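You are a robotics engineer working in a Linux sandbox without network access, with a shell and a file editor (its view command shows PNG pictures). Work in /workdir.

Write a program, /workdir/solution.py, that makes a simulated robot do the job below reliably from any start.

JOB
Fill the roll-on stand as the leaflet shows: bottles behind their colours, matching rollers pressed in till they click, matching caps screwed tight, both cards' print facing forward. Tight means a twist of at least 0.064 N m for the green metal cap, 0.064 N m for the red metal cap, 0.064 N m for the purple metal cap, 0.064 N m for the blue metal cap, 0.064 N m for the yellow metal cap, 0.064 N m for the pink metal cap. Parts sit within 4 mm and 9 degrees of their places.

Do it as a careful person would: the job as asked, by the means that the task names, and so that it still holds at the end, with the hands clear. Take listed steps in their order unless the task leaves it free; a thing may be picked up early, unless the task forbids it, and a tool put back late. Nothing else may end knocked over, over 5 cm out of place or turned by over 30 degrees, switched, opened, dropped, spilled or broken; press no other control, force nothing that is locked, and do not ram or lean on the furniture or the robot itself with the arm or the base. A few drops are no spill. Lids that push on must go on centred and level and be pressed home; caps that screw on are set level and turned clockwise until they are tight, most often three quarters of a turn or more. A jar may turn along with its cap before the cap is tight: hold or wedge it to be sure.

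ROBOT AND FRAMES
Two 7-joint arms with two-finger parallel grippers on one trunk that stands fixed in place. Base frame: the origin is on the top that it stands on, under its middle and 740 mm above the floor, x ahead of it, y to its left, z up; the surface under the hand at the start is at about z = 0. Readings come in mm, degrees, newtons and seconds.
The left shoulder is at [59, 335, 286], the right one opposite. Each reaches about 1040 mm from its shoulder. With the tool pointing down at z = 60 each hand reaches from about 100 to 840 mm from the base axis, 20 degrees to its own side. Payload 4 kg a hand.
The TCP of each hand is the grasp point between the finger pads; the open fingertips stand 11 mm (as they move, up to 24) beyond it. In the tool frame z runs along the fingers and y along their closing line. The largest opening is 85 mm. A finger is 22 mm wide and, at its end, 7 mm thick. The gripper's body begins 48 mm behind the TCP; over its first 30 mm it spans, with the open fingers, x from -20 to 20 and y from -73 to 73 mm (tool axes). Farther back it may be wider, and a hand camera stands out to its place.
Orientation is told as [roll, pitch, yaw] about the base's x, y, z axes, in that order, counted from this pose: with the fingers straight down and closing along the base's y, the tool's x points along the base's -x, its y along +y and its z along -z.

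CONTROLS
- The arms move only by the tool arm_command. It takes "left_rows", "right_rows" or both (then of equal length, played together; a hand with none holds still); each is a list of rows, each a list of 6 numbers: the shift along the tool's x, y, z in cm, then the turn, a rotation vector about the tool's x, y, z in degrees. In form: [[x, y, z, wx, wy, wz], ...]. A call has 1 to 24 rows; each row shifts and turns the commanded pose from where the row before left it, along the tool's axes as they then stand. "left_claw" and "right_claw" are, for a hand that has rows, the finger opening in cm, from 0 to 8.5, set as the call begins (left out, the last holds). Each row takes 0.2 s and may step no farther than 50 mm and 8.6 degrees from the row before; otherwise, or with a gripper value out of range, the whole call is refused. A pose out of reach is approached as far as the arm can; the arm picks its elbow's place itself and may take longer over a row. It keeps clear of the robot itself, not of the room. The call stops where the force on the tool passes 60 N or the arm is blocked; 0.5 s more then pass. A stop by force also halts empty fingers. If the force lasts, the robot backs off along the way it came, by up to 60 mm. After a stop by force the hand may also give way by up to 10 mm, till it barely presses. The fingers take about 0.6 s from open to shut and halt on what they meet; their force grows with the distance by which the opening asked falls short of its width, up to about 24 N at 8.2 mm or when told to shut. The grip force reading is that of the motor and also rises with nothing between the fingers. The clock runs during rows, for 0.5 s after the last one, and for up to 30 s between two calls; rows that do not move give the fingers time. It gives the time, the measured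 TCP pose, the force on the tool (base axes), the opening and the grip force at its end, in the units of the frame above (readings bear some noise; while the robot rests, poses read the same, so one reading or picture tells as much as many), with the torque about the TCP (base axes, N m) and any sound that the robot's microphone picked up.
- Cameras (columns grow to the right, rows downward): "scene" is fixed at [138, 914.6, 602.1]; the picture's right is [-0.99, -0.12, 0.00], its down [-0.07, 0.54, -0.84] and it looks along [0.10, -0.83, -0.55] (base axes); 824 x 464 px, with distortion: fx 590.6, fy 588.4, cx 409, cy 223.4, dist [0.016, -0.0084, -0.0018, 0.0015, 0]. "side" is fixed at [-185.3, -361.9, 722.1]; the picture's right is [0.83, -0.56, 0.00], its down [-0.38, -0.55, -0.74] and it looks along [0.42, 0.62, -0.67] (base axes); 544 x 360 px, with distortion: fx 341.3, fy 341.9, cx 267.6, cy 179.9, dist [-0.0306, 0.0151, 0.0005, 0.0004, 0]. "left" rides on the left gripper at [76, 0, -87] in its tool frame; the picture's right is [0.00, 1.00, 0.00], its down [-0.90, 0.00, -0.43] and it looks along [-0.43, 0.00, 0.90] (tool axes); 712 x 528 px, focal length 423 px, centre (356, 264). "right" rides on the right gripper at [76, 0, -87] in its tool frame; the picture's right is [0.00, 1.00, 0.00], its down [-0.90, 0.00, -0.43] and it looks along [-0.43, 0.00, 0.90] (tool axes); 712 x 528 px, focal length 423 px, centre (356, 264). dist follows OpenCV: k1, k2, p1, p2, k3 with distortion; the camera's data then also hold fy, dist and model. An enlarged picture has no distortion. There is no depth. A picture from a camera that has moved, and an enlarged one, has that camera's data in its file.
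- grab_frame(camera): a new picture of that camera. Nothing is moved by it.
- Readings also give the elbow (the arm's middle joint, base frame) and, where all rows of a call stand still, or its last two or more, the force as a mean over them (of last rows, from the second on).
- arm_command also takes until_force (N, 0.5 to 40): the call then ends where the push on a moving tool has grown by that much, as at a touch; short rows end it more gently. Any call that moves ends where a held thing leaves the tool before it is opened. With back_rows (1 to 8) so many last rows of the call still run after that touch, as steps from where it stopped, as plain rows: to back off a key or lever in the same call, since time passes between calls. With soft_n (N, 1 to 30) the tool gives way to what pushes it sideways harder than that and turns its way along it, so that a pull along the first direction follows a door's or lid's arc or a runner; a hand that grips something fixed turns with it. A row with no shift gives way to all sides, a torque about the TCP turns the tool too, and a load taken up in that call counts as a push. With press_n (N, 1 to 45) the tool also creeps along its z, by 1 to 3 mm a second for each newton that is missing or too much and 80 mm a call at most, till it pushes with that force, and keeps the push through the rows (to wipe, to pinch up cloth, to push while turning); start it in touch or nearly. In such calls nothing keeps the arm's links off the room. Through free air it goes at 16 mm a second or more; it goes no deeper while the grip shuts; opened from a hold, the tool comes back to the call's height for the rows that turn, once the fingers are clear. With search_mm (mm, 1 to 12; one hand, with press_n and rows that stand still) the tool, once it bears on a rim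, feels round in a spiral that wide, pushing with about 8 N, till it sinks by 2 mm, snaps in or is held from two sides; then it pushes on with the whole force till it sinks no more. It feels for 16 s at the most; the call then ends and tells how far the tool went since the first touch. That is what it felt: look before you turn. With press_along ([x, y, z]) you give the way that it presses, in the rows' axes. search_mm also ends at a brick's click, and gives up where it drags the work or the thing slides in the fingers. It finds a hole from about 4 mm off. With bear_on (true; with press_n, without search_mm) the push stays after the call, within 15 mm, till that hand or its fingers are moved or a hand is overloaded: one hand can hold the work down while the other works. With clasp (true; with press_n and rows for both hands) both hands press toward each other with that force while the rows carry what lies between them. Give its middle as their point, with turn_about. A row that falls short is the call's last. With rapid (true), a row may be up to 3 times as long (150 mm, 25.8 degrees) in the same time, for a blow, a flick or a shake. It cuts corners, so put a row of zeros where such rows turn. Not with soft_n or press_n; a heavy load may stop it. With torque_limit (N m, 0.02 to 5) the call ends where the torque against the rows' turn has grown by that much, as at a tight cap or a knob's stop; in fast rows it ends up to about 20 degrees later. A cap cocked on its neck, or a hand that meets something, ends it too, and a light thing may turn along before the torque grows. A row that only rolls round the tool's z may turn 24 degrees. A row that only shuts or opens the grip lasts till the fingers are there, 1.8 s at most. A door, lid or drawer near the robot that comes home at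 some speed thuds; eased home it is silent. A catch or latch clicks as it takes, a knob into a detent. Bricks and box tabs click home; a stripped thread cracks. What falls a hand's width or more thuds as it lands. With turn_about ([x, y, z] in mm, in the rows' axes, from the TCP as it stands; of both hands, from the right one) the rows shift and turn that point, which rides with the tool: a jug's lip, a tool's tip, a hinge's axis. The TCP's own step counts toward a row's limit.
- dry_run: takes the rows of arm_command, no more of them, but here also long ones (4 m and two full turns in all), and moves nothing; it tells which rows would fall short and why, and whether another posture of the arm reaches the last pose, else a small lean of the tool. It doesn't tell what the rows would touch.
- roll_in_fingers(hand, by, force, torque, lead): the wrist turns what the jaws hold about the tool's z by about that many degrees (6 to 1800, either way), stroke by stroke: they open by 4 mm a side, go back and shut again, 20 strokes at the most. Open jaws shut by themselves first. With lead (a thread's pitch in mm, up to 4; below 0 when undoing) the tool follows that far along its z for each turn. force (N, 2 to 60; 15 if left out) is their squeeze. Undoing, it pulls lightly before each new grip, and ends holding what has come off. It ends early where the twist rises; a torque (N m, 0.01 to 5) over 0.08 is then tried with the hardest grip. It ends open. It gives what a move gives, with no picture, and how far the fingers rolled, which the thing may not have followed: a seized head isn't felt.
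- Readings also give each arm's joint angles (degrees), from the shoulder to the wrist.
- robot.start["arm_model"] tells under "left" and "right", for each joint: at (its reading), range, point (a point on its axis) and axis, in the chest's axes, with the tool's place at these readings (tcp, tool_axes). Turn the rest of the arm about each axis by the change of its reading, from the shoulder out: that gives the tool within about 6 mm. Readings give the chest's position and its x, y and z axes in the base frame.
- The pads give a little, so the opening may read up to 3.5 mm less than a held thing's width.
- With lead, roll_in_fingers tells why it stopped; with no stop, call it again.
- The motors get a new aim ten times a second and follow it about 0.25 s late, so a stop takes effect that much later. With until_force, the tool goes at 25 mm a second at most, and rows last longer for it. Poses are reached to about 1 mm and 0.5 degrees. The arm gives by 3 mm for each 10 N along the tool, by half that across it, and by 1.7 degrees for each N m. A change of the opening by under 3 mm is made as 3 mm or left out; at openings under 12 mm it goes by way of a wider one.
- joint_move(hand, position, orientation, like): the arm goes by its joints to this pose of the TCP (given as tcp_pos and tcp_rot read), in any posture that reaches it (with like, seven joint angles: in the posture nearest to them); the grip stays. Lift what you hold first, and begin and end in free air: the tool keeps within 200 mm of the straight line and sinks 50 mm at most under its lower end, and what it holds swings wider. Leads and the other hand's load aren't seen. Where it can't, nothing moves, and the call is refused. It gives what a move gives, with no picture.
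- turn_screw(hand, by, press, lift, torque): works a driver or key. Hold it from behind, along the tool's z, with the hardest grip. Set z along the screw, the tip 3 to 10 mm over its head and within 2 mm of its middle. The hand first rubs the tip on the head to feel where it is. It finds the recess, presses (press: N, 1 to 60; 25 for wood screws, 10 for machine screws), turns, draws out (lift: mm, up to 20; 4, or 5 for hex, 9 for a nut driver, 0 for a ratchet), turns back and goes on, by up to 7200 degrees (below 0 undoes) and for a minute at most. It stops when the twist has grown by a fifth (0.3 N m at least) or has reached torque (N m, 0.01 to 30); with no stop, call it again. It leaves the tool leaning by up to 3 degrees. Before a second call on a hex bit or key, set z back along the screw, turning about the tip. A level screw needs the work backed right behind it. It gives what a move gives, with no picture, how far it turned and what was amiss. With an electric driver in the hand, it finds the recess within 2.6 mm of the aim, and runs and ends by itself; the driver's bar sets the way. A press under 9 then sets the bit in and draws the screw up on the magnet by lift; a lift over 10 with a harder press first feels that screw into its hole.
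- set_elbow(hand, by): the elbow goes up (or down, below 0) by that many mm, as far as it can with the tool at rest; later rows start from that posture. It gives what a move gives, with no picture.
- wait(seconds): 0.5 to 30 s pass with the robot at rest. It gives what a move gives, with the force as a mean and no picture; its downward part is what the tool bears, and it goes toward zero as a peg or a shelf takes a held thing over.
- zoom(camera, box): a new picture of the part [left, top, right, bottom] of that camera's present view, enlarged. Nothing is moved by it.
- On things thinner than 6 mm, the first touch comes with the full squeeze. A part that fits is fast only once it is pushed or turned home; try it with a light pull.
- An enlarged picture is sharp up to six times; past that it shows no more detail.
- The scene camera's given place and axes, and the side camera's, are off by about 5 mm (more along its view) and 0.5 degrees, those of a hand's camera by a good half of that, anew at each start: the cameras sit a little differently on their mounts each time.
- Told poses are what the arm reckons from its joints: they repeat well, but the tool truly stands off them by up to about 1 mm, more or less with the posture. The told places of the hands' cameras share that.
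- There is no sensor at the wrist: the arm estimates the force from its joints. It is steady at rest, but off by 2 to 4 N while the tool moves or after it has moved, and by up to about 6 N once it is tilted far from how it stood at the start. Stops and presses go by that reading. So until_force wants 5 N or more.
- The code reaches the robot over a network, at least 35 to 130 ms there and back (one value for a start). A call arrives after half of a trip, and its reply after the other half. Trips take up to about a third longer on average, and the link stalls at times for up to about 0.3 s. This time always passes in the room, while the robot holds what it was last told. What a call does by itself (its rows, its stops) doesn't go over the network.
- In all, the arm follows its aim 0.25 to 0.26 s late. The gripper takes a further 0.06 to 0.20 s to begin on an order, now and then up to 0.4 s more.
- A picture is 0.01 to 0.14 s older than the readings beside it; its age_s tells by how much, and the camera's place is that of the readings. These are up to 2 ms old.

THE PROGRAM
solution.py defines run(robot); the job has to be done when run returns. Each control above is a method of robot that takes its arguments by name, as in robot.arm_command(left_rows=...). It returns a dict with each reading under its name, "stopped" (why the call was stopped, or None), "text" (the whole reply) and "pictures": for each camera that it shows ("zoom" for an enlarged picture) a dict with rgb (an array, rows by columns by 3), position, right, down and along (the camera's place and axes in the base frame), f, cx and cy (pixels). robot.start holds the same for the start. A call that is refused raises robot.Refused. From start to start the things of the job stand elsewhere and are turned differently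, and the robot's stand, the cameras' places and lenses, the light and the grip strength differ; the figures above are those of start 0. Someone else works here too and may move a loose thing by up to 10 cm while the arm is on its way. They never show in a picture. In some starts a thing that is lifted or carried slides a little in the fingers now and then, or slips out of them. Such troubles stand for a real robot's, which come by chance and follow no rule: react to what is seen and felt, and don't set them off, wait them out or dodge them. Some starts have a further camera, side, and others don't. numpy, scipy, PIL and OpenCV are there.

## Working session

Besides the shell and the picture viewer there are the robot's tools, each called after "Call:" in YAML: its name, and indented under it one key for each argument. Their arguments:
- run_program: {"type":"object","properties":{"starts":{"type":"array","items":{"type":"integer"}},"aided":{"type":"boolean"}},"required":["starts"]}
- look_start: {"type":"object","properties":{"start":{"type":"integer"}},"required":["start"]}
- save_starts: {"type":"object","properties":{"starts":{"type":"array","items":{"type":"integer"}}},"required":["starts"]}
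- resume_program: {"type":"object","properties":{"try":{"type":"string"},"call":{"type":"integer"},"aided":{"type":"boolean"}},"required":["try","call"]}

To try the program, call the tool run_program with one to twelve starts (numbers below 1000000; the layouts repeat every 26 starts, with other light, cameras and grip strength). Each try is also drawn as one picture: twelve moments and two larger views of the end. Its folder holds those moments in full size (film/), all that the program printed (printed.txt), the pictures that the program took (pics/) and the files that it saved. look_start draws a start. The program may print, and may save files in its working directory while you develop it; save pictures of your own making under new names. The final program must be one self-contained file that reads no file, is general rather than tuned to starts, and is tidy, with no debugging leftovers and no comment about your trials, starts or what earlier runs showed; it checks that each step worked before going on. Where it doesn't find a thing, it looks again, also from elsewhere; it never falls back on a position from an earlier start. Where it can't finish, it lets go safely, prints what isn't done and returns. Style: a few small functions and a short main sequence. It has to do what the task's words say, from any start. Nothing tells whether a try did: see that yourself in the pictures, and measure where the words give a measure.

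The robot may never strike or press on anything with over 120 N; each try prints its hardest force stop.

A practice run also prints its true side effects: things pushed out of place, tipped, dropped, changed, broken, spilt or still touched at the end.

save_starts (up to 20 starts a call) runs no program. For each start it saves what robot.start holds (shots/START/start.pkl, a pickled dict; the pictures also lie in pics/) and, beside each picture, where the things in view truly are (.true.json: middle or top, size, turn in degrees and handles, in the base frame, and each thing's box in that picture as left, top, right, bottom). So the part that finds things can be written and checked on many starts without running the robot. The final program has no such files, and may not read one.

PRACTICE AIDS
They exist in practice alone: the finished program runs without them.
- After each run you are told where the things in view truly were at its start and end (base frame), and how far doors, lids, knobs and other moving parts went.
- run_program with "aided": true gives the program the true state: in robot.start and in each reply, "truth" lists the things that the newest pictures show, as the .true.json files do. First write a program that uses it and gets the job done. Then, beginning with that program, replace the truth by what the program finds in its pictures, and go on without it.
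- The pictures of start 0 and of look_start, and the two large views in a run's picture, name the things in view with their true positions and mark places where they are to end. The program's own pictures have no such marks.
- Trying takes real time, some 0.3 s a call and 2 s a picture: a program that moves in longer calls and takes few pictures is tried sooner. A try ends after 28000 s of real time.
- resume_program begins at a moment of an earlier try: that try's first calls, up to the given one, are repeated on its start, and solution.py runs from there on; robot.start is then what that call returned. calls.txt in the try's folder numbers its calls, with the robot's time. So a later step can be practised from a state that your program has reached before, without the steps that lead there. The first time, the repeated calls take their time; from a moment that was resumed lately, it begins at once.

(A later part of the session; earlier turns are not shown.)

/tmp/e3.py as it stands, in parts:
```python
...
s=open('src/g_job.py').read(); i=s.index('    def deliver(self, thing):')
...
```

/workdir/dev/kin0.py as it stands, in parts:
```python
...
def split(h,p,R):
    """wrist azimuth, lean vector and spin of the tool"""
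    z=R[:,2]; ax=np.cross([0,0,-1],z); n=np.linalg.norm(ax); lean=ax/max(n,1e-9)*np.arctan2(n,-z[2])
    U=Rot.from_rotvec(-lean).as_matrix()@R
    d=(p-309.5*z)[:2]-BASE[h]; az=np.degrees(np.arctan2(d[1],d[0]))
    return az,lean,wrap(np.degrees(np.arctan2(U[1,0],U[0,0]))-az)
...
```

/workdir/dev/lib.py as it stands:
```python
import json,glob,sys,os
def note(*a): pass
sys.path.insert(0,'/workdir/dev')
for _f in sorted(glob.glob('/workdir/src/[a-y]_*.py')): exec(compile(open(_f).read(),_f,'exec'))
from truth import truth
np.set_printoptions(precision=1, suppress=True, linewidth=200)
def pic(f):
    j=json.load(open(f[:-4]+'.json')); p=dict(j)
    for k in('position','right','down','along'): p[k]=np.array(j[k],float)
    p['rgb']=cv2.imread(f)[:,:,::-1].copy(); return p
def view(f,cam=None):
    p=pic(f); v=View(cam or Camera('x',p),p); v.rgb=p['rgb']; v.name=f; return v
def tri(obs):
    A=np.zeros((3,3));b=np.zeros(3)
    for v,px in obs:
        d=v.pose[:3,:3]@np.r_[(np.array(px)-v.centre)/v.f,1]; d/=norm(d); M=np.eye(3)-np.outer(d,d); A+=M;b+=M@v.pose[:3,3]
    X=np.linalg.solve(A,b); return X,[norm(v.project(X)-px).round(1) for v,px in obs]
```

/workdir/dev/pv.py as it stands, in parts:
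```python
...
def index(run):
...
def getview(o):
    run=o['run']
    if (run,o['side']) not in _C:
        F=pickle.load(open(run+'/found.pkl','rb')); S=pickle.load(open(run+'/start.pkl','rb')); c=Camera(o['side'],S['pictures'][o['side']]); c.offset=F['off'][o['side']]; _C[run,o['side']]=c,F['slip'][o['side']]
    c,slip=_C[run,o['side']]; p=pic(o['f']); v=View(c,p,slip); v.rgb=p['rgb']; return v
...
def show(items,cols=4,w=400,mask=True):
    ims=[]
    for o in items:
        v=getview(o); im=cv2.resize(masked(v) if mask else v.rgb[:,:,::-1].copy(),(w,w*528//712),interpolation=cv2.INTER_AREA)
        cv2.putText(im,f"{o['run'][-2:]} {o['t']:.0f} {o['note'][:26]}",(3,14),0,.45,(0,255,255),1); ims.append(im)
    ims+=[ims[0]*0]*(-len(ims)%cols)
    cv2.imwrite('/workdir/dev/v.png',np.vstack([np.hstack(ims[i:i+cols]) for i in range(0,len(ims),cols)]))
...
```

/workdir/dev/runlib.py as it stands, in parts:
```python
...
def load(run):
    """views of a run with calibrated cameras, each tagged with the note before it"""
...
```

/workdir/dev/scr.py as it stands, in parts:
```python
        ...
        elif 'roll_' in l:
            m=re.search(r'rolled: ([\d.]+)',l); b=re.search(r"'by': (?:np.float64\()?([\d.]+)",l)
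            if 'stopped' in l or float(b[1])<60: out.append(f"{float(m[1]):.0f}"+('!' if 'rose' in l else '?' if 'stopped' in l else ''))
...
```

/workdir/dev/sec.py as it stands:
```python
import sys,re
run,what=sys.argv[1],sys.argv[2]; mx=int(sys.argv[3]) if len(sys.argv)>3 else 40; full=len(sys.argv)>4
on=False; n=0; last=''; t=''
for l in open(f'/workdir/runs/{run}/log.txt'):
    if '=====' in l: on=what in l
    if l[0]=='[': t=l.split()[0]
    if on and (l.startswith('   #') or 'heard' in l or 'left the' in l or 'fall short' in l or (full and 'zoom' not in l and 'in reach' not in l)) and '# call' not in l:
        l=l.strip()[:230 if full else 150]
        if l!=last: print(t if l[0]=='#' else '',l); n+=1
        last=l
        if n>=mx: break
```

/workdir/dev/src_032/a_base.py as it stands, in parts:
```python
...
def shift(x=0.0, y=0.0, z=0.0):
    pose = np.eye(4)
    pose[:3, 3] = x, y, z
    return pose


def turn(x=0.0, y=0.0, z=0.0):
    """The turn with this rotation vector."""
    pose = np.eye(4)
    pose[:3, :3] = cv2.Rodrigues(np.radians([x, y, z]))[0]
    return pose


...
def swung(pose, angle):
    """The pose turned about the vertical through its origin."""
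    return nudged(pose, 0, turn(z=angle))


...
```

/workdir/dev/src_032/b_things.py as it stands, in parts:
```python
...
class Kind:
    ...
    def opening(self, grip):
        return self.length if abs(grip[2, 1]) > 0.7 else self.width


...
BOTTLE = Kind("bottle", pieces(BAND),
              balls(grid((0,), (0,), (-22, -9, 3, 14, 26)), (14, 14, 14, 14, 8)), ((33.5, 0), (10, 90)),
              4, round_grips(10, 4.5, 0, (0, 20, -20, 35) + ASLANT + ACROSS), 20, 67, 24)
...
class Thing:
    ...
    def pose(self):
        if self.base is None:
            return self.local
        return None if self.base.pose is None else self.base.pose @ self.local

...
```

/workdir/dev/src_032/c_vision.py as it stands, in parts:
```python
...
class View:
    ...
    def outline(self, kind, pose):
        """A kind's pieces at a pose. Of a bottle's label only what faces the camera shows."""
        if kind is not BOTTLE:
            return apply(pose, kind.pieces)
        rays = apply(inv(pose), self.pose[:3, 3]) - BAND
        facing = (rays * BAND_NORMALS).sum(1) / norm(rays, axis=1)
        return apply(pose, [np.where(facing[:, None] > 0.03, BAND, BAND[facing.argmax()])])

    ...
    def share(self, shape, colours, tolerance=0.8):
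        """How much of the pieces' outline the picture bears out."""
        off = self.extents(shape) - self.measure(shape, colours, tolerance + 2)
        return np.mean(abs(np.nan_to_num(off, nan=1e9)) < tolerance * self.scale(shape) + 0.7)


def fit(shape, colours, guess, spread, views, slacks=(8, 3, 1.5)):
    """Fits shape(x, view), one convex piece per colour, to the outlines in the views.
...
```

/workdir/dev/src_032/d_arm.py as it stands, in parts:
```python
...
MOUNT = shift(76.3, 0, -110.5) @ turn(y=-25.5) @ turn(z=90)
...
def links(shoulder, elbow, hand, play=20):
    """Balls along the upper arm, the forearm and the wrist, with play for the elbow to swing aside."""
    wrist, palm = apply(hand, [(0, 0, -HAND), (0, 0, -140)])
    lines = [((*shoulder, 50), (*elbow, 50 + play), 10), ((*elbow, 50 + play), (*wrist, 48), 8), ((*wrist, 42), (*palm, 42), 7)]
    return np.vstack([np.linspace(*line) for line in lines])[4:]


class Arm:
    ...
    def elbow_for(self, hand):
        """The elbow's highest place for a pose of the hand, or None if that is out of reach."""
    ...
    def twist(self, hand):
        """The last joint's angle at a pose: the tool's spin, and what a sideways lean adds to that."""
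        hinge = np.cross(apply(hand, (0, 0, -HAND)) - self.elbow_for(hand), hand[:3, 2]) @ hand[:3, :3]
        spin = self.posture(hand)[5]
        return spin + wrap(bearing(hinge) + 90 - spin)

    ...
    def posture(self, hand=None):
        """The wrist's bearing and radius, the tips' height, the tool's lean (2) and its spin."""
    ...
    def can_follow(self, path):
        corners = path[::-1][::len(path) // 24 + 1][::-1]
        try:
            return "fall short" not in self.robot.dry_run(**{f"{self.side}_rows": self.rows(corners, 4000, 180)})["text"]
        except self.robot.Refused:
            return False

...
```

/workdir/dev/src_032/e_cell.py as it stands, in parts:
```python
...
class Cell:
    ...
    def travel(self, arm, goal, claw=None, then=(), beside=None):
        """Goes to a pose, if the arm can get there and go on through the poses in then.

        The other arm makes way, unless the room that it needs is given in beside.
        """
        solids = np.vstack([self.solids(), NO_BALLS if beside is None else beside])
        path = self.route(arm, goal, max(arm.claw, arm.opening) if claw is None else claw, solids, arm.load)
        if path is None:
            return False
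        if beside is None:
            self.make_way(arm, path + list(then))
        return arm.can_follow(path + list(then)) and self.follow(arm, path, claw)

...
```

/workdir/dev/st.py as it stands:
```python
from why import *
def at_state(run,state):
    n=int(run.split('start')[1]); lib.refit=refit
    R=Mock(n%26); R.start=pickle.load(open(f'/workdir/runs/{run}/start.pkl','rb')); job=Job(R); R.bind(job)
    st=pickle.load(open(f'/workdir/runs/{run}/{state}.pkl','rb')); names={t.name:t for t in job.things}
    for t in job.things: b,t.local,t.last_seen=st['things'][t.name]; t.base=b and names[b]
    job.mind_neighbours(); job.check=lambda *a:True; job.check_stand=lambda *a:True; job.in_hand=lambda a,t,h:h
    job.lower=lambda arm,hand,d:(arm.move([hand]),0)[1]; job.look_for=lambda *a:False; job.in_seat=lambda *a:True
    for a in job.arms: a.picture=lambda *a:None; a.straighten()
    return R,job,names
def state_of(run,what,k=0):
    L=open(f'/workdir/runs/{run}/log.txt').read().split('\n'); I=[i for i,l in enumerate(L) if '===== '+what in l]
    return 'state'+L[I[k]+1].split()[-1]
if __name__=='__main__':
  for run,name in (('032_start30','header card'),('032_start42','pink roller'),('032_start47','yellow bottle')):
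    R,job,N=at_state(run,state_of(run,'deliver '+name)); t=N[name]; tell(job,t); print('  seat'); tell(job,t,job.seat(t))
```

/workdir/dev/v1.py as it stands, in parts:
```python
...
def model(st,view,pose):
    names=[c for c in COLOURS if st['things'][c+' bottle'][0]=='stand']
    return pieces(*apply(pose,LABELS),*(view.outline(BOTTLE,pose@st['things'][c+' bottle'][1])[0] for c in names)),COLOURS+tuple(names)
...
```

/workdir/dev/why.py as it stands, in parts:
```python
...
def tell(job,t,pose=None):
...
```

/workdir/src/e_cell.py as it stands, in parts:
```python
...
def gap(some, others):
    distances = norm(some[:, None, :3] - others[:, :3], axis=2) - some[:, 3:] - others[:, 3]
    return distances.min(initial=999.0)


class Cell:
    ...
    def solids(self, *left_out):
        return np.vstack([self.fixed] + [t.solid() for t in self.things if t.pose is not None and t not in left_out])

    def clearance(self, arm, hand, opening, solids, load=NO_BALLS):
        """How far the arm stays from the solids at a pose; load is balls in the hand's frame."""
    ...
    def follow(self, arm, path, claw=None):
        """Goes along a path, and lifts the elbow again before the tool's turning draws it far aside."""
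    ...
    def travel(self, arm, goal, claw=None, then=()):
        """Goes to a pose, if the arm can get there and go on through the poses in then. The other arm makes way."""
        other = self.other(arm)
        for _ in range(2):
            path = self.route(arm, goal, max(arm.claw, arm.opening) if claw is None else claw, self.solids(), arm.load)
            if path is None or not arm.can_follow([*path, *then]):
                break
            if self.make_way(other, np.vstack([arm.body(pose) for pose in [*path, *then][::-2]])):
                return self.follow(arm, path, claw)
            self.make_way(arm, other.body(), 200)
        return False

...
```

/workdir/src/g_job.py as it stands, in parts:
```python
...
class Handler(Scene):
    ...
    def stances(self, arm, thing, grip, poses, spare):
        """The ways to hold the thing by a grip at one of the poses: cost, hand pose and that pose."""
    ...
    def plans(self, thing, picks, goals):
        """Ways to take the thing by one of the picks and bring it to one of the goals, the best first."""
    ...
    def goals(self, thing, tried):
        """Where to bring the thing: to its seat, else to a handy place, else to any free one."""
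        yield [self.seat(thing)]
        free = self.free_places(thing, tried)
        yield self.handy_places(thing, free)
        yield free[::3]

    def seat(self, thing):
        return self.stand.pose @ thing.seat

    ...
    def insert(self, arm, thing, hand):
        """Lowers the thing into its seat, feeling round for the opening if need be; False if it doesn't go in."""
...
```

```bash
cd /workdir/dev; export OMP_NUM_THREADS=1; cat > w7.py <<'EOF'
from w3 import *
for run,name in (('033_start64','price card'),('033_start73','price card')):
    R,job,N=at_state(run,state_of(run,'deliver '+name,1)); t=N[name]; tell(job,t); print('  seat'); tell(job,t,job.seat(t))
for run,name in (('033_start58','blue cap'),('033_start60','pink roller'),('033_start64','yellow roller'),('033_start64','purple cap')):
    R,job,N=at_state(run,state_of(run,'deliver '+name,1)); t=N[name]; tell(job,t)
    print('    near',[(x.name,x.pose[:2,3].round().tolist()) for x in job.things if x is not t and x.pose is not None and norm((x.pose-t.pose)[:2,3])<90])
EOF
python3 w7.py 2>&1 | cut -c1-260; cat /tmp/m2.txt | tail -n +12 | cut -c1-200
```

```text
price card [320. 379.  32.] bench [-203.  -97.   32.] axis [0. 0. 1.]
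   right [(16, 'card holder', 7), (16, 'card holder', 1), (14, 'card holder', 3), (0, 'header card', 9)] {'reach': 6}
   left [(20, 'card holder', 5), (20, 'card holder', 0), (16, 'card holder', 7), (16, 'card holder', 6)] {'spin': 1}
  seat
price card [320. 379.  32.] bench [-203.  -97.   32.] axis [0. 0. 1.]
   right [(4, 'yellow bottle', 0), (4, 'blue cap', 2), (-999, 'spin', 6), (-999, 'spin', 5)] {'reach': 6, 'spin': 2}
   left [(4, 'yellow bottle', 5), (4, 'yellow bottle', 0), (4, 'pink cap', 7), (4, 'pink cap', 1)] {'reach': 4, 'spin': 1}
price card [ 293. -260.   32.] bench [-338. -133.   31.] axis [0. 0. 1.]
   right [(20, 'card holder', 5), (20, 'card holder', 0), (16, 'card holder', 6), (16, 'card holder', 2)] {'reach': 4, 'spin': 1}
   left [(20, 'card holder', 5), (20, 'card holder', 0), (16, 'card holder', 6), (16, 'card holder', 2)] {'reach': 4}
  seat
price card [ 293. -260.   32.] bench [-338. -133.   31.] axis [0. 0. 1.]
   right [(4, 'pink cap', 7), (-8, 'pink cap', 9), (-999, 'spin', 3), (-999, 'spin', 1)] {'reach': 6, 'spin': 2}
   left [(4, 'blue cap', 6), (4, 'blue cap', 2), (-8, 'blue cap', 8), (-8, 'blue cap', 4)] {'reach': 6}
blue cap [ 75. -55.   9.] bench [ 194. -220.    8.] axis [-0.1  1.   0. ]
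   right [(-4, 'wood rack', 18), (-8, 'robot', 18), (-21, 'robot', 18), (-21, 'robot', 16)] {'floor/reach': 9, 'spin': 14, 'reach': 14}
   left [(19, 'robot', 9), (2, 'robot', 8), (-1, 'robot', 15), (-4, 'wood rack', 18)] {'reach': 6, 'spin': 6, 'floor/reach': 14}
    near []
pink roller [-52.  83.   6.] bench [ 211. -378.    5.] axis [1.  0.3 0. ]
   right [(-15, 'robot', 0), (-18, 'robot', 1), (-19, 'robot', 6), (-19, 'robot', 3)] {'floor/reach': 3, 'reach': 16, 'spin': 8}
   left [(-36, 'robot', 5), (-44, 'robot', 14), (-44, 'robot', 11), (-53, 'robot', 14)] {'reach': 25, 'spin': 7, 'floor/reach': 6}
    near []
yellow roller [119.  13.   6.] bench [ 152. -316.    6.] axis [0.7 0.7 0. ]
   right [(-5, 'purple cap', 6), (-6, 'purple cap', 7), (-6, 'purple cap', 4), (-9, 'purple cap', 14)] {'spin': 8, 'reach': 12, 'floor/reach': 9}
   left [(-6, 'robot', 14), (-6, 'robot', 11), (-6, 'purple cap', 7), (-6, 'purple cap', 4)] {'spin': 8, 'reach': 16, 'floor/reach': 6}
    near [('green cap', [112.0, -58.0]), ('purple cap', [115.0, -11.0])]
purple cap [116. -11.   9.] bench [ 176. -320.    9.] axis [ 1.   0.1 -0. ]
   right [(-7, 'yellow roller', 11), (-7, 'robot', 8), (-21, 'robot', 16), (-21, 'robot', 16)] {'floor/reach': 11, 'spin': 12, 'reach': 14}
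   left [(-3, 'robot', 18), (-7, 'yellow roller', 11), (-7, 'robot', 8), (-13, 'robot', 18)] {'floor/reach': 11, 'spin': 12, 'reach': 14}
    near [('yellow roller', [119.0, 14.0])]
```

```bash
cd /workdir/dev; pkill -f mock.py; export OMP_NUM_THREADS=1; cat > w7.py <<'EOF'
from w3 import *
for run,name in (('033_start64','price card'),('033_start73','price card'),('033_start58','blue cap')):
    R,job,N=at_state(run,state_of(run,'deliver '+name,1)); t=N[name]
    print(run,pickle.load(open(f'/workdir/runs/{run}/found.pkl','rb'))['ready'])
    picks=[(arm,grip,st) for arm,grip in product(job.ready,t.kind.grips) if (st:=job.stances(arm,t,grip,[t.pose],14))]
    print([(a.side,len(s),round(s[0][0])) for a,g,s in picks])
    print([ (len(g),len(job.plans(t,picks,g))) for g in job.goals(t,[])])
EOF
python3 w7.py 2>&1 | cut -c1-260; grep calibrate ../runs/033_start{58,64,73}/log.txt | cut -c1-300; grep -c calibrate ../runs/033*/log.txt | tr '\n' ' '
```

```text
033_start64 ['right']
[('right', 1, 37), ('right', 1, 35), ('right', 1, 57), ('left', 1, 28), ('left', 1, 44), ('left', 1, 32), ('left', 1, 35), ('left', 1, 28), ('left', 1, 46), ('left', 1, 32), ('left', 1, 56)]
[(1, 4), (0, 0), (0, 0)]
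033_start73 ['right']
[('right', 1, 23), ('right', 1, 27), ('right', 1, 30), ('right', 1, 23), ('right', 1, 45), ('left', 1, 40), ('left', 1, 38), ('left', 1, 38), ('left', 1, 26), ('left', 1, 27), ('left', 1, 30)]
[(1, 2), (0, 0), (0, 0)]
033_start58 ['right']
[('left', 1, 47), ('left', 1, 16), ('left', 1, 58)]
[(1, 0), (32, 4), (88, 9)]
../runs/033_start58/log.txt:   # calibrate right [1.96, 0.56, -0.07, -0.17, -1.5, -1.34, 0.04, -0.15, 0.01] [-0.1, -0.1, -0.1, -0.1, -0.1, 0.0, -0.1, -0.1, 0.0, 0.1, 0.1, 0.1, 0.1, 0.1, -0.0, 0.1, 0.1, -0.1] [1.0, 1.0, 1.0, 1.0, 1.0, 0.98]
../runs/033_start64/log.txt:   # calibrate right [3.42, 3.6, -0.06, 0.06, -3.25, -2.57, 0.3, -0.08, -0.03] [0.1, -0.0, -0.0, -0.0, 0.0, -0.1, 0.1, 0.1, 0.1, -0.0, -0.0, 0.1, -0.0, 0.0, -0.1, -0.0, -0.0, 0.0] [1.0, 1.0, 1.0, 1.0, 1.0, 1.0]
../runs/033_start73/log.txt:   # calibrate right [-0.81, 1.92, -0.34, -0.16, 1.88, 2.93, 0.2, -0.12, 0.35] [0.2, 0.1, 0.1, 0.2, 0.1, -0.0, -0.0, 0.1, -0.0, 0.0, -0.1, -0.2, -0.2, -0.1, 0.1, -0.2, -0.2, 0.0] [1.0, 1.0, 1.0, 1.0, 1.0, 1.0]
../runs/033_start52/log.txt:1 ../runs/033_start53/log.txt:1 ../runs/033_start54/log.txt:1 ../runs/033_start56/log.txt:1 ../runs/033_start58/log.txt:1 ../runs/033_start60/log.txt:1 ../runs/033_start63/log.txt:2 ../runs/033_start64/log.txt:1 ../runs/033_start65/log.txt:1 ../runs/033_start66/log.txt:1 ../runs/033_start68/log.txt:2 ../runs/033_start73/log.txt:1 
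```

View /workdir/runs/033_start60/film.png

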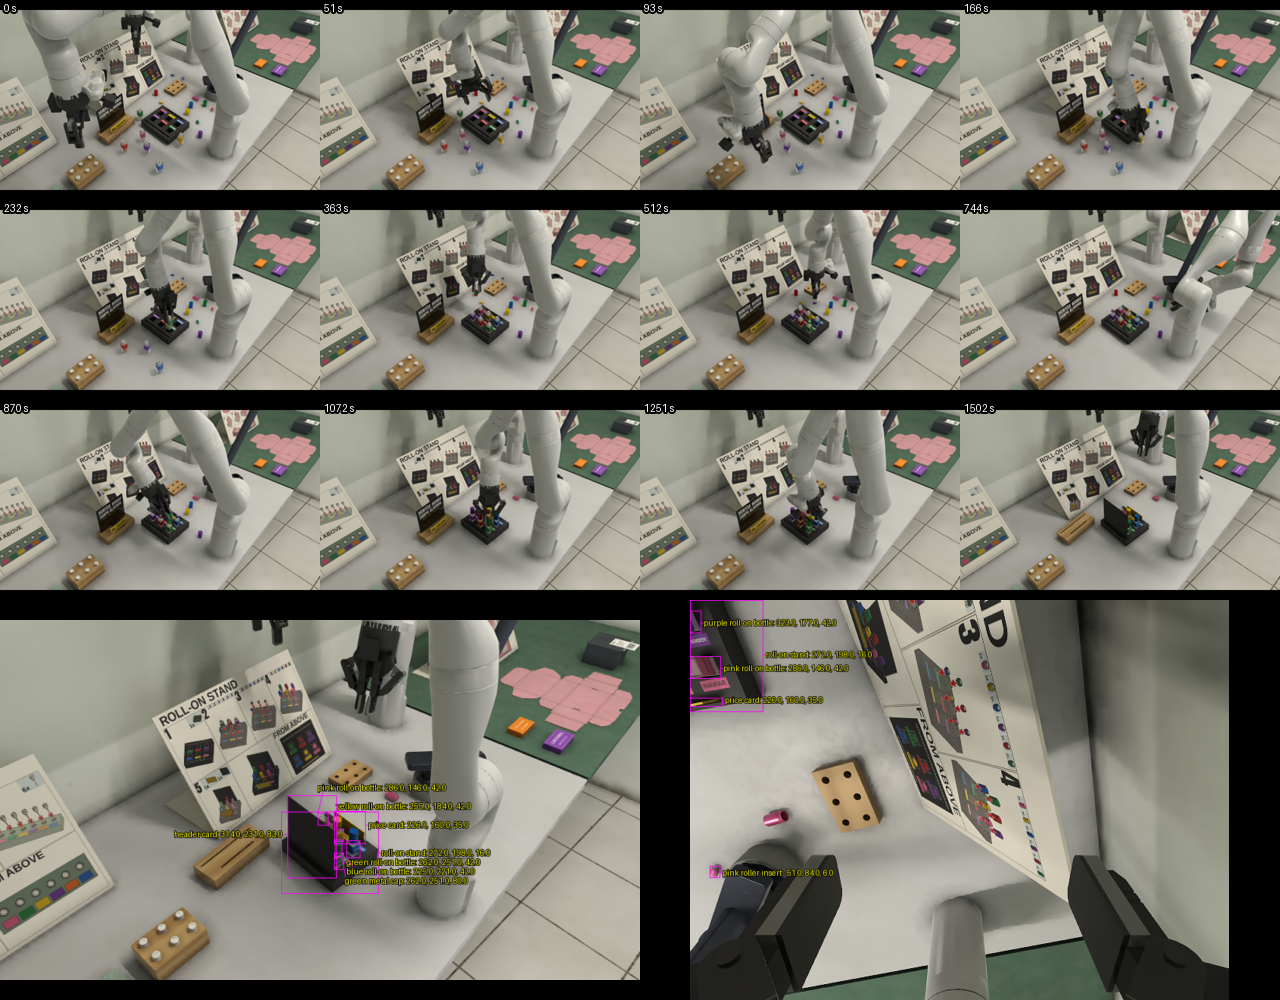

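```bash
cd /workdir; cat > /tmp/e2.py <<'EOF'
import sys; sys.path.insert(0,'dev'); from ed import *
sub('src/e_cell.py',('''            if path is None or not arm.can_follow([*path, *then]):
                break
''','''            if path is None:
                break
'''),("                return self.follow(arm, path, claw)\n","                return arm.can_follow([*path, *then]) and self.follow(arm, path, claw)\n"))
EOF
python3 /tmp/e2.py; cat > dev/sl.py <<'EOF'
import glob,re,numpy as np
for f in sorted(glob.glob('/workdir/runs/0[23]*/log.txt')):
    plan=''
    for l in open(f):
        if '# plan' in l: plan=l
        if '# in hand' in l:
            v=[np.array(x.split(),float) for x in re.findall(r'\[([^]]*)\]',l)]
            if any(np.linalg.norm(x[:3])>2.5 for x in v):
                p=re.findall(r'\[([^]]*)\]',plan); lean=p and np.hypot(*np.array(p[-1].split(),float)[3:5]).round()
                print(f.split('/')[3],l.strip()[10:130].replace('array',''),'lean',lean)
EOF
python3 dev/sl.py | tail -40; python3 dev/sec.py 033_start73 'deliver purple bottle' 26 1 | cut -c1-200 | tail -20
```

```text
[356.3] # check purple bottle [  45.1 -424.    33.5] [-0.2  0.5  0.1] [0. 0. 2.] 0.92
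 [358.8] arm_c r n3 p[  50.5 -436.    69.7] r[ -0. -35. 114.] F0.4 w34.0 J[-68.  34.  13. 139.   1.  42.  13.] {'until_force': 10}
 [360.1] arm_c r n2 p[  50.6 -435.9   58.1] r[ -0. -35. 114.] F0.3 w34.0 J[-68.  36.  13. 139.   1.  39.  14.] {'until_force': 10}
 [361.4] arm_c r n2 p[  50.6 -435.8   58.1] r[  0. -35. 114.] F-0.3 w19.9 J[-68.  36.  13. 139.   1.  39.  13.] {'right_claw': 0.0}
[361.4] # took purple bottle [0.4 0.4 0.1] [-0.2  0.   0. ] 19.9
 [362.3] arm_c r n2 p[  49.9 -435.8  103. ] r[  0. -35. 114.] F-1.4 w19.9 J[-66.  27.  14. 138.   2.  49.  12.]
 [364.8] arm_c r n9 p[ 230.9 -552.3  166. ] r[  0. -35.  83.] F-0.5 w19.9 J[-60.  30.  14. 108. -20.  77. -13.]
[364.8] # stand [ 0.4 -0.1  0.1  0.5] 1.0
 [368.1] arm_c r n3 p[ 231.4 -551.1  103.9] r[  0. -35.  83.] F0.7 w19.9 J[-60.  37.  13. 110. -23.  68.  -9.] {'until_force': 10}
[368.1] # in hand purple bottle [ -0.    0.1 -11.7] 0.71 None
[368.1] # stand [ 0.5 -0.2  0.  -0.1] 0.93
 [369.3] arm_c r n2 p[ 231.7 -552.1  106.6] r[ -0. -35.  83.] F-0.2 w19.9 J[-61.  37.  13. 110. -23.  69.  -9.] {'until_force': 10}
 [370.1] arm_c r n1 p[ 231.8 -552.3  101.8] r[ -0. -35.  83.] F0.8 w19.9 J[-61.  38.  13. 110. -23.  68.  -8.]
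 [370.8] arm_c r n1 p[ 231.9 -552.3   99.5] r[ -0. -35.  83.] F1.3 w19.9 J[-61.  38.  13. 110. -23.  68.  -8.]
 [371.6] arm_c r n1 p[ 232.1 -552.6   99. ] r[ -0. -35.  83.] F4.1 w19.9 J[-61.  38.  13. 110. -23.  68.  -8.]
 [372.5] arm_c r n1 p[ 232.  -553.1   98.7] r[ -0. -36.  84.] F12.0 w19.9 J[-61.  38.  12. 110. -23.  68.  -8.]
[372.5] # lowered to 20.4 aim 16.5
 [373.4] arm_c r n2 p[ 231.6 -552.1  106. ] r[ -0. -35.  84.] F-0.9 w19.9 J[-61.  37.  13. 110. -23.  69.  -8.]
 [374.4] arm_c r n2 p[ 231.4 -550.7  107. ] r[  0. -35.  83.] F-0.3 w19.9 J[-60.  37.  13. 110. -23.  68.  -9.] {'until_force': 10}
 [375.1] arm_c r n1 p[ 231.8 -551.   101.4] r[  0. -35.  83.] F0.2 w19.9 J[-60.  38.  13. 110. -23.  68.  -9.]Traceback (most recent call last):
  File "/workdir/dev/sl.py", line 7, in <module>
    v=[np.array(x.split(),float) for x in re.findall(r'\[([^]]*)\]',l)]
       ~~~~~~~~^^^^^^^^^^^^^^^^^
ValueError: could not convert string to float: '0.1,'
```

```bash
cd /workdir; sed -i "s/np.array(x.split(),float)/np.array(x.replace(',',' ').split(),float)/" dev/sl.py; python3 dev/sl.py | tail -40; cd dev; cat > w6.py <<'EOF'
from pv import *
I=[o for o in index('033_start73') if 350<o['t']<492 and o['note']]
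show([o for o in I if o['note'].startswith(('check','in hand','stand'))][:6],3,420)
EOF
python3 w6.py
```

```text
030_start19 pink bottle [ 2.3  1.8 -1.9] 0.79 0.08 ('true', ([ 0.6, -0.1,  5.4]), 1) lean 0.0
030_start19 blue roller [ 1.6 -1.8  1. ] 0.83 0.79 ('true', ([-0.3,  0.4,  1. ]), 1) lean 45.0
030_start19 price card [-0.9  1.7 -1.7] 1.0 0.33 ('true', ([-0.5,  0.3, -0.5]), 0) lean 0.0
030_start20 red bottle [-0.3 -0.2  3.2] 0.71 0.58 ('true', ([ 0.3, -0.3,  0.5]), 0) lean 20.0
030_start20 blue bottle [-0.3  1.4  2.7] 1.0 0.96 ('true', ([0.8, 0.1, 0.3]), 0) lean 20.0
030_start20 yellow bottle [ 0.5 -0.3  3.5] 1.0 0.92 ('true', ([ 1.2,  0.3, -0.6]), 0) lean 20.0
030_start20 yellow roller [2.3 1.2 0.6] 0.5 0.04 ('true', ([2.2, 0.9, 1.1]), 7) lean 55.0
030_start21 red bottle [0.2 0.  2.7] 0.92 0.92 ('true', ([ 0.8,  0.1, -0.4]), 1) lean 35.0
030_start21 yellow bottle [ 0.8 -1.   2.5] 1.0 0.92 ('true', ([ 0.7, -0.1,  0.5]), 0) lean 20.0
030_start22 red bottle [-0.2 -0.2  2.9] 0.83 0.75 ('true', ([-0.1,  0. , -0.4]), 0) lean 20.0
030_start22 pink roller [ 1.  -2.5  0.7] 0.62 0.54 ('true', ([-0.4,  0.3, -0.7]), 1) lean 55.0
030_start22 red cap [ 0.3 -1.5  2.7] 0.62 0.42 None lean 0.0
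030_start22 purple cap [ 0.1 -0.1  2.7] 0.58 0.62 None lean 0.0
030_start22 yellow cap [-2.3 -0.6 -1.8] 0.92 0.17 None lean 55.0
030_start22 pink cap [ 0.3 -0.6  2.7] 0.54 0.54 None lean 0.0
030_start8 blue bottle [-0.4  0.4  2.7] 0.88 0.79 ('true', ([ 0.9, -0.4, -0. ]), 0) lean 20.0
030_start8 red roller [ 4.3 -1.1  0.2] 0.83 0.17 ('true', ([2.2, 0.1, 1.8]), 2) lean 55.0
030_start8 green cap [ 0.8 -0.6  3.2] 0.42 0.5 ('true', ([-0.1, -0.4,  0.1]), 0) lean 0.0
031_start17 red bottle [0.4 0.1 5.3] 0.58 ('true', ([ 0.5, -0.1, -0.9]), 0) lean 20.0
031_start24 green bottle [-0.1 -0.1 -4.3] 0.75 ('true', ([ 0.4, -0.7,  2.3]), 0) lean 0.0
031_start24 red cap [ 0.3 -0.   2.6] 0.62 None lean 0.0
032_start29 yellow bottle [-0.3  0.1  3.5] 1.0 ('true', ([-0.7,  0.1, -0.4]), 0) lean 20.0
032_start36 yellow bottle [-0.2 -0.1 -2.3] 0.12 ('true', ([14.1, -1.2,  4.2]), 0) lean 20.0
032_start36 yellow bottle [-0.1 -0.1 -1.2] 0.08 ('true', ([13.9,  0.9,  4.4]), 1) lean 20.0
032_start36 yellow bottle [ 0.3 -0.4 -5.5] 0.29 ('true', ([ 3.3, -0.8,  0.6]), 0) lean 20.0
032_start42 purple bottle [-0.3  0.2 -6.5] 0.62 ('true', ([-0.4, -0.7,  6.3]), 0) lean 0.0
032_start43 pink bottle [ 0.2 -0.1  2.7] 0.5 ('true', ([ 0.1, -0.6, -0.5]), 1) lean 20.0
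032_start47 red cap [-0.2  0.1 -0.5] 0.62 ('true', ([ 2.7,  2.1, -3.8]), 0) lean 0.0
032_start49 blue bottle [-0.1  0.  -2.7] 0.75 ('true', ([0.2, 0.5, 2.8]), 0) lean 0.0
033_start53 purple bottle [ 0.  -0.2  2.9] 0.58 None lean 20.0
033_start54 yellow bottle [ 0.3 -0.2  2.9] 0.88 None lean 20.0
033_start54 purple bottle [0.5 0.2 2.5] 1.0 None lean 20.0
033_start54 green bottle [ 0.3 -0.1  4.8] 0.79 None lean 20.0
033_start54 pink bottle [ 0.1 -0.1  4.7] 0.67 None lean 20.0
033_start54 red bottle [0.2 0.1 4. ] 0.88 None lean 20.0
033_start65 yellow bottle [0.3 0.  4.9] 0.54 None lean 20.0
033_start65 green bottle [ 0.2 -0.1  4.3] 0.54 None lean 20.0
033_start65 pink bottle [ 0.8 -0.   3. ] 0.46 None lean 20.0
033_start66 yellow bottle [-0.1 -0.2 -2.8] 0.92 None lean 20.0
033_start73 purple bottle [ -0.    0.1 -11.7] 0.71 None lean 35.0
```

View /workdir/dev/v.png

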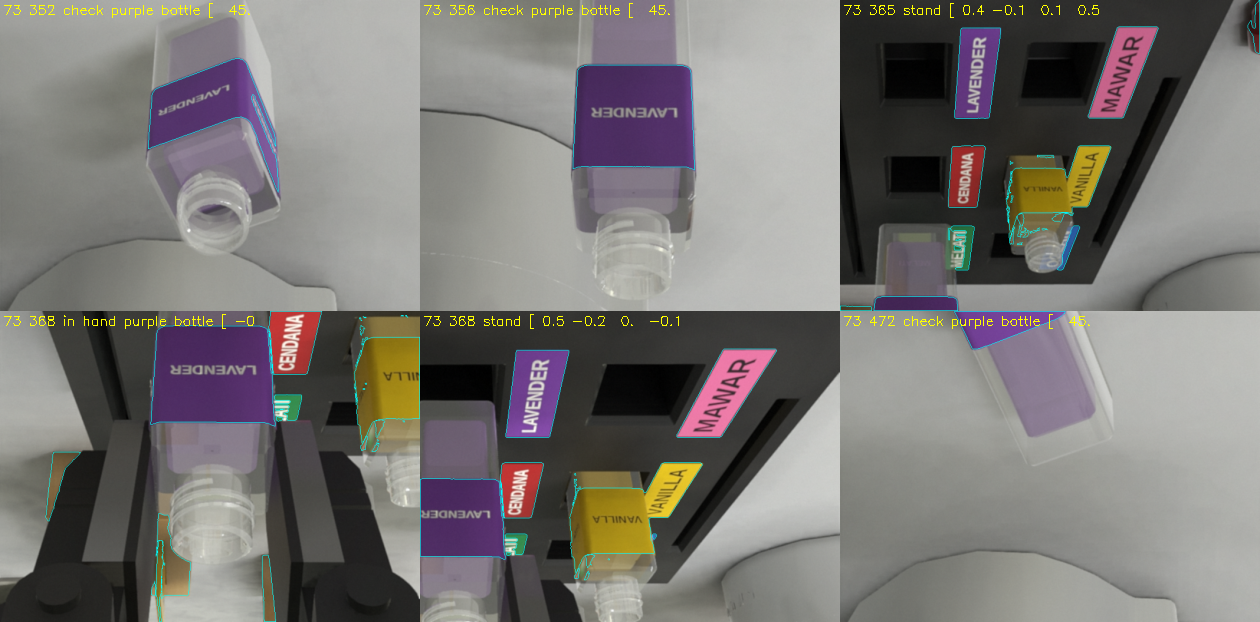

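```bash
cd /workdir; grep -ho '(row [0-9]*: [^;]*;' runs/03*/log.txt | sed 's/(row [0-9]*: //' | sort | uniq -c | sort -rn | head; cd dev; export OMP_NUM_THREADS=1; cat > w6.py <<'EOF'
from pv import *
o=[o for o in index('033_start73') if 'in hand purple bottle' in o['note']][0]; v=getview(o)
hand=v.told@inv(MOUNT); best=[]
for g in BOTTLE.grips:
    for i in range(4):
        held=inv(turn(z=90*i)@g)
        if (hand@held)[2,2]>.995: H=held
print((hand@H)[:3,2], H[:3,3])
for dx in range(-9,10,3): print(dx,[round(v.share(v.outline(BOTTLE,hand@shift(dx,0,dz)@H),['purple']),1) for dz in range(0,16)], (hand[:3,:3]@(dx,0,10)).round(1))
for sp in ([.2,.2,4],[3,.2,4]):
    print(fit(lambda x,v:v.outline(BOTTLE,hand@shift(*x)@H),['purple'],[0,0,0],sp,[v]))
EOF
python3 w6.py | sed 's/np.float64//g'; cat > w7.py <<'EOF'
from w3 import *
R,job,N=at_state('033_start60',state_of('033_start60','deliver pink roller',1)); t=N['pink roller']; print(t.pose[:3,2], job.arms[1].model['range'])
for arm in job.arms:
  r=[]
  for skew in (0,12,-12,24,-24):
    for gi,g in enumerate(t.kind.grips):
        for i in range(24):
            h=swung(t.pose,skew)@turn(z=15*i)@g
            if abs(h[2,1])<.2 and h[2,2]<-.5 and arm.elbow_for(h) is not None:
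                S=job.solids(t); L=links(arm.shoulder,arm.elbow_for(h),h); L0=links(arm.shoulder,arm.elbow_for(h),h,0)
                r.append((round(job.clearance(arm,h,t.kind.opening(g)+8,S)),'links',round(gap(L,S)),round(gap(L0,S)),'skew',skew,'g',gi,arm.posture(h).round().tolist(),round(arm.twist(h))))
  print(arm.side); [print('  ',x) for x in sorted(r)[::-1][:8]]
EOF
python3 w7.py
```

```text
    400 the arm would meet the other arm;
      1 the arm would meet the robot's body;
[0. 0. 1.] [3.1 0.  3.7]
-9 [(0.1), (0.1), (0.1), (0.1), (0.1), (0.1), (0.1), (0.0), (0.0), (0.0), (0.0), (0.0), (0.0), (0.0), (0.0), (0.0)] [ 1.6 13.  -3.1]
-6 [(0.1), (0.1), (0.1), (0.1), (0.1), (0.1), (0.1), (0.1), (0.1), (0.0), (0.0), (0.0), (0.0), (0.0), (0.0), (0.0)] [ 1.3 10.6 -4.8]
-3 [(0.1), (0.1), (0.1), (0.1), (0.1), (0.1), (0.1), (0.1), (0.1), (0.1), (0.1), (0.0), (0.0), (0.0), (0.0), (0.1)] [ 1.   8.1 -6.5]
0 [(0.1), (0.1), (0.1), (0.1), (0.1), (0.1), (0.1), (0.1), (0.1), (0.1), (0.1), (0.1), (0.0), (0.1), (0.1), (0.1)] [ 0.7  5.7 -8.2]
3 [(0.1), (0.1), (0.1), (0.1), (0.1), (0.1), (0.1), (0.1), (0.1), (0.1), (0.2), (0.2), (0.2), (0.2), (0.3), (0.3)] [ 0.4  3.2 -9.9]
6 [(0.1), (0.1), (0.2), (0.2), (0.2), (0.2), (0.2), (0.4), (0.4), (0.6), (0.7), (0.8), (0.8), (1.0), (0.9), (0.6)] [  0.1   0.8 -11.6]
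9 [(0.3), (0.4), (0.5), (0.5), (0.5), (0.6), (0.7), (0.5), (0.6), (0.6), (0.6), (0.5), (0.2), (0.2), (0.2), (0.1)] [ -0.2  -1.7 -13.3]
(array([ 0.2,  0. , 22. ]), array([0.2]))
(array([ 5.2,  0. , 13.6]), array([0.9]))
[1.  0.3 0. ] [[-175.  175.]
 [-126.  126.]
 [-175.  175.]
 [   2.  145.]
 [-175.  175.]
 [-117.  117.]
 [-175.  175.]]
right
   (13, 'links', 13, 13, 'skew', 24, 'g', 0, [82.0, 601.0, 10.0, -37.0, 41.0, 141.0], 155)
   (11, 'links', 11, 11, 'skew', 24, 'g', 1, [84.0, 573.0, 9.0, -30.0, 33.0, 138.0], 154)
   (7, 'links', 7, 26, 'skew', -24, 'g', 13, [99.0, 579.0, 7.0, -30.0, 3.0, 165.0], 169)
   (7, 'links', 7, 26, 'skew', -24, 'g', 12, [99.0, 579.0, 7.0, -30.0, 3.0, -15.0], -11)
   (4, 'links', 25, 25, 'skew', 24, 'g', 2, [87.0, 541.0, 7.0, -23.0, 26.0, 135.0], 152)
   (1, 'links', 47, 47, 'skew', 12, 'g', 0, [77.0, 562.0, 10.0, -28.0, 48.0, 133.0], 155)
   (-4, 'links', -4, 10, 'skew', -24, 'g', 13, [102.0, 502.0, 5.0, -15.0, 2.0, 162.0], 166)
   (-4, 'links', -4, 10, 'skew', -24, 'g', 12, [102.0, 502.0, 5.0, -15.0, 2.0, -18.0], -14)
left
   (37, 'links', 69, 78, 'skew', 12, 'g', 13, [-179.0, 253.0, 11.0, -52.0, -30.0, 120.0], 207)
   (35, 'links', 68, 77, 'skew', 24, 'g', 13, [-173.0, 303.0, 11.0, -44.0, -40.0, 125.0], 193)
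   (26, 'links', 64, 73, 'skew', 24, 'g', 13, [-164.0, 276.0, 9.0, -33.0, -30.0, 116.0], 192)
   (26, 'links', 64, 73, 'skew', 24, 'g', 12, [-164.0, 276.0, 9.0, -33.0, -30.0, -64.0], 12)
   (9, 'links', 56, 56, 'skew', 24, 'g', 13, [-149.0, 253.0, 7.0, -22.0, -20.0, 102.0], 186)
   (9, 'links', 56, 56, 'skew', 24, 'g', 12, [-149.0, 253.0, 7.0, -22.0, -20.0, -78.0], 6)
   (-10, 'links', 36, 36, 'skew', -24, 'g', 10, [-149.0, 425.0, 9.0, -5.0, -50.0, 143.0], 170)
   (-19, 'links', 19, 19, 'skew', -12, 'g', 10, [-143.0, 455.0, 9.0, 5.0, -50.0, 149.0], 169)
```

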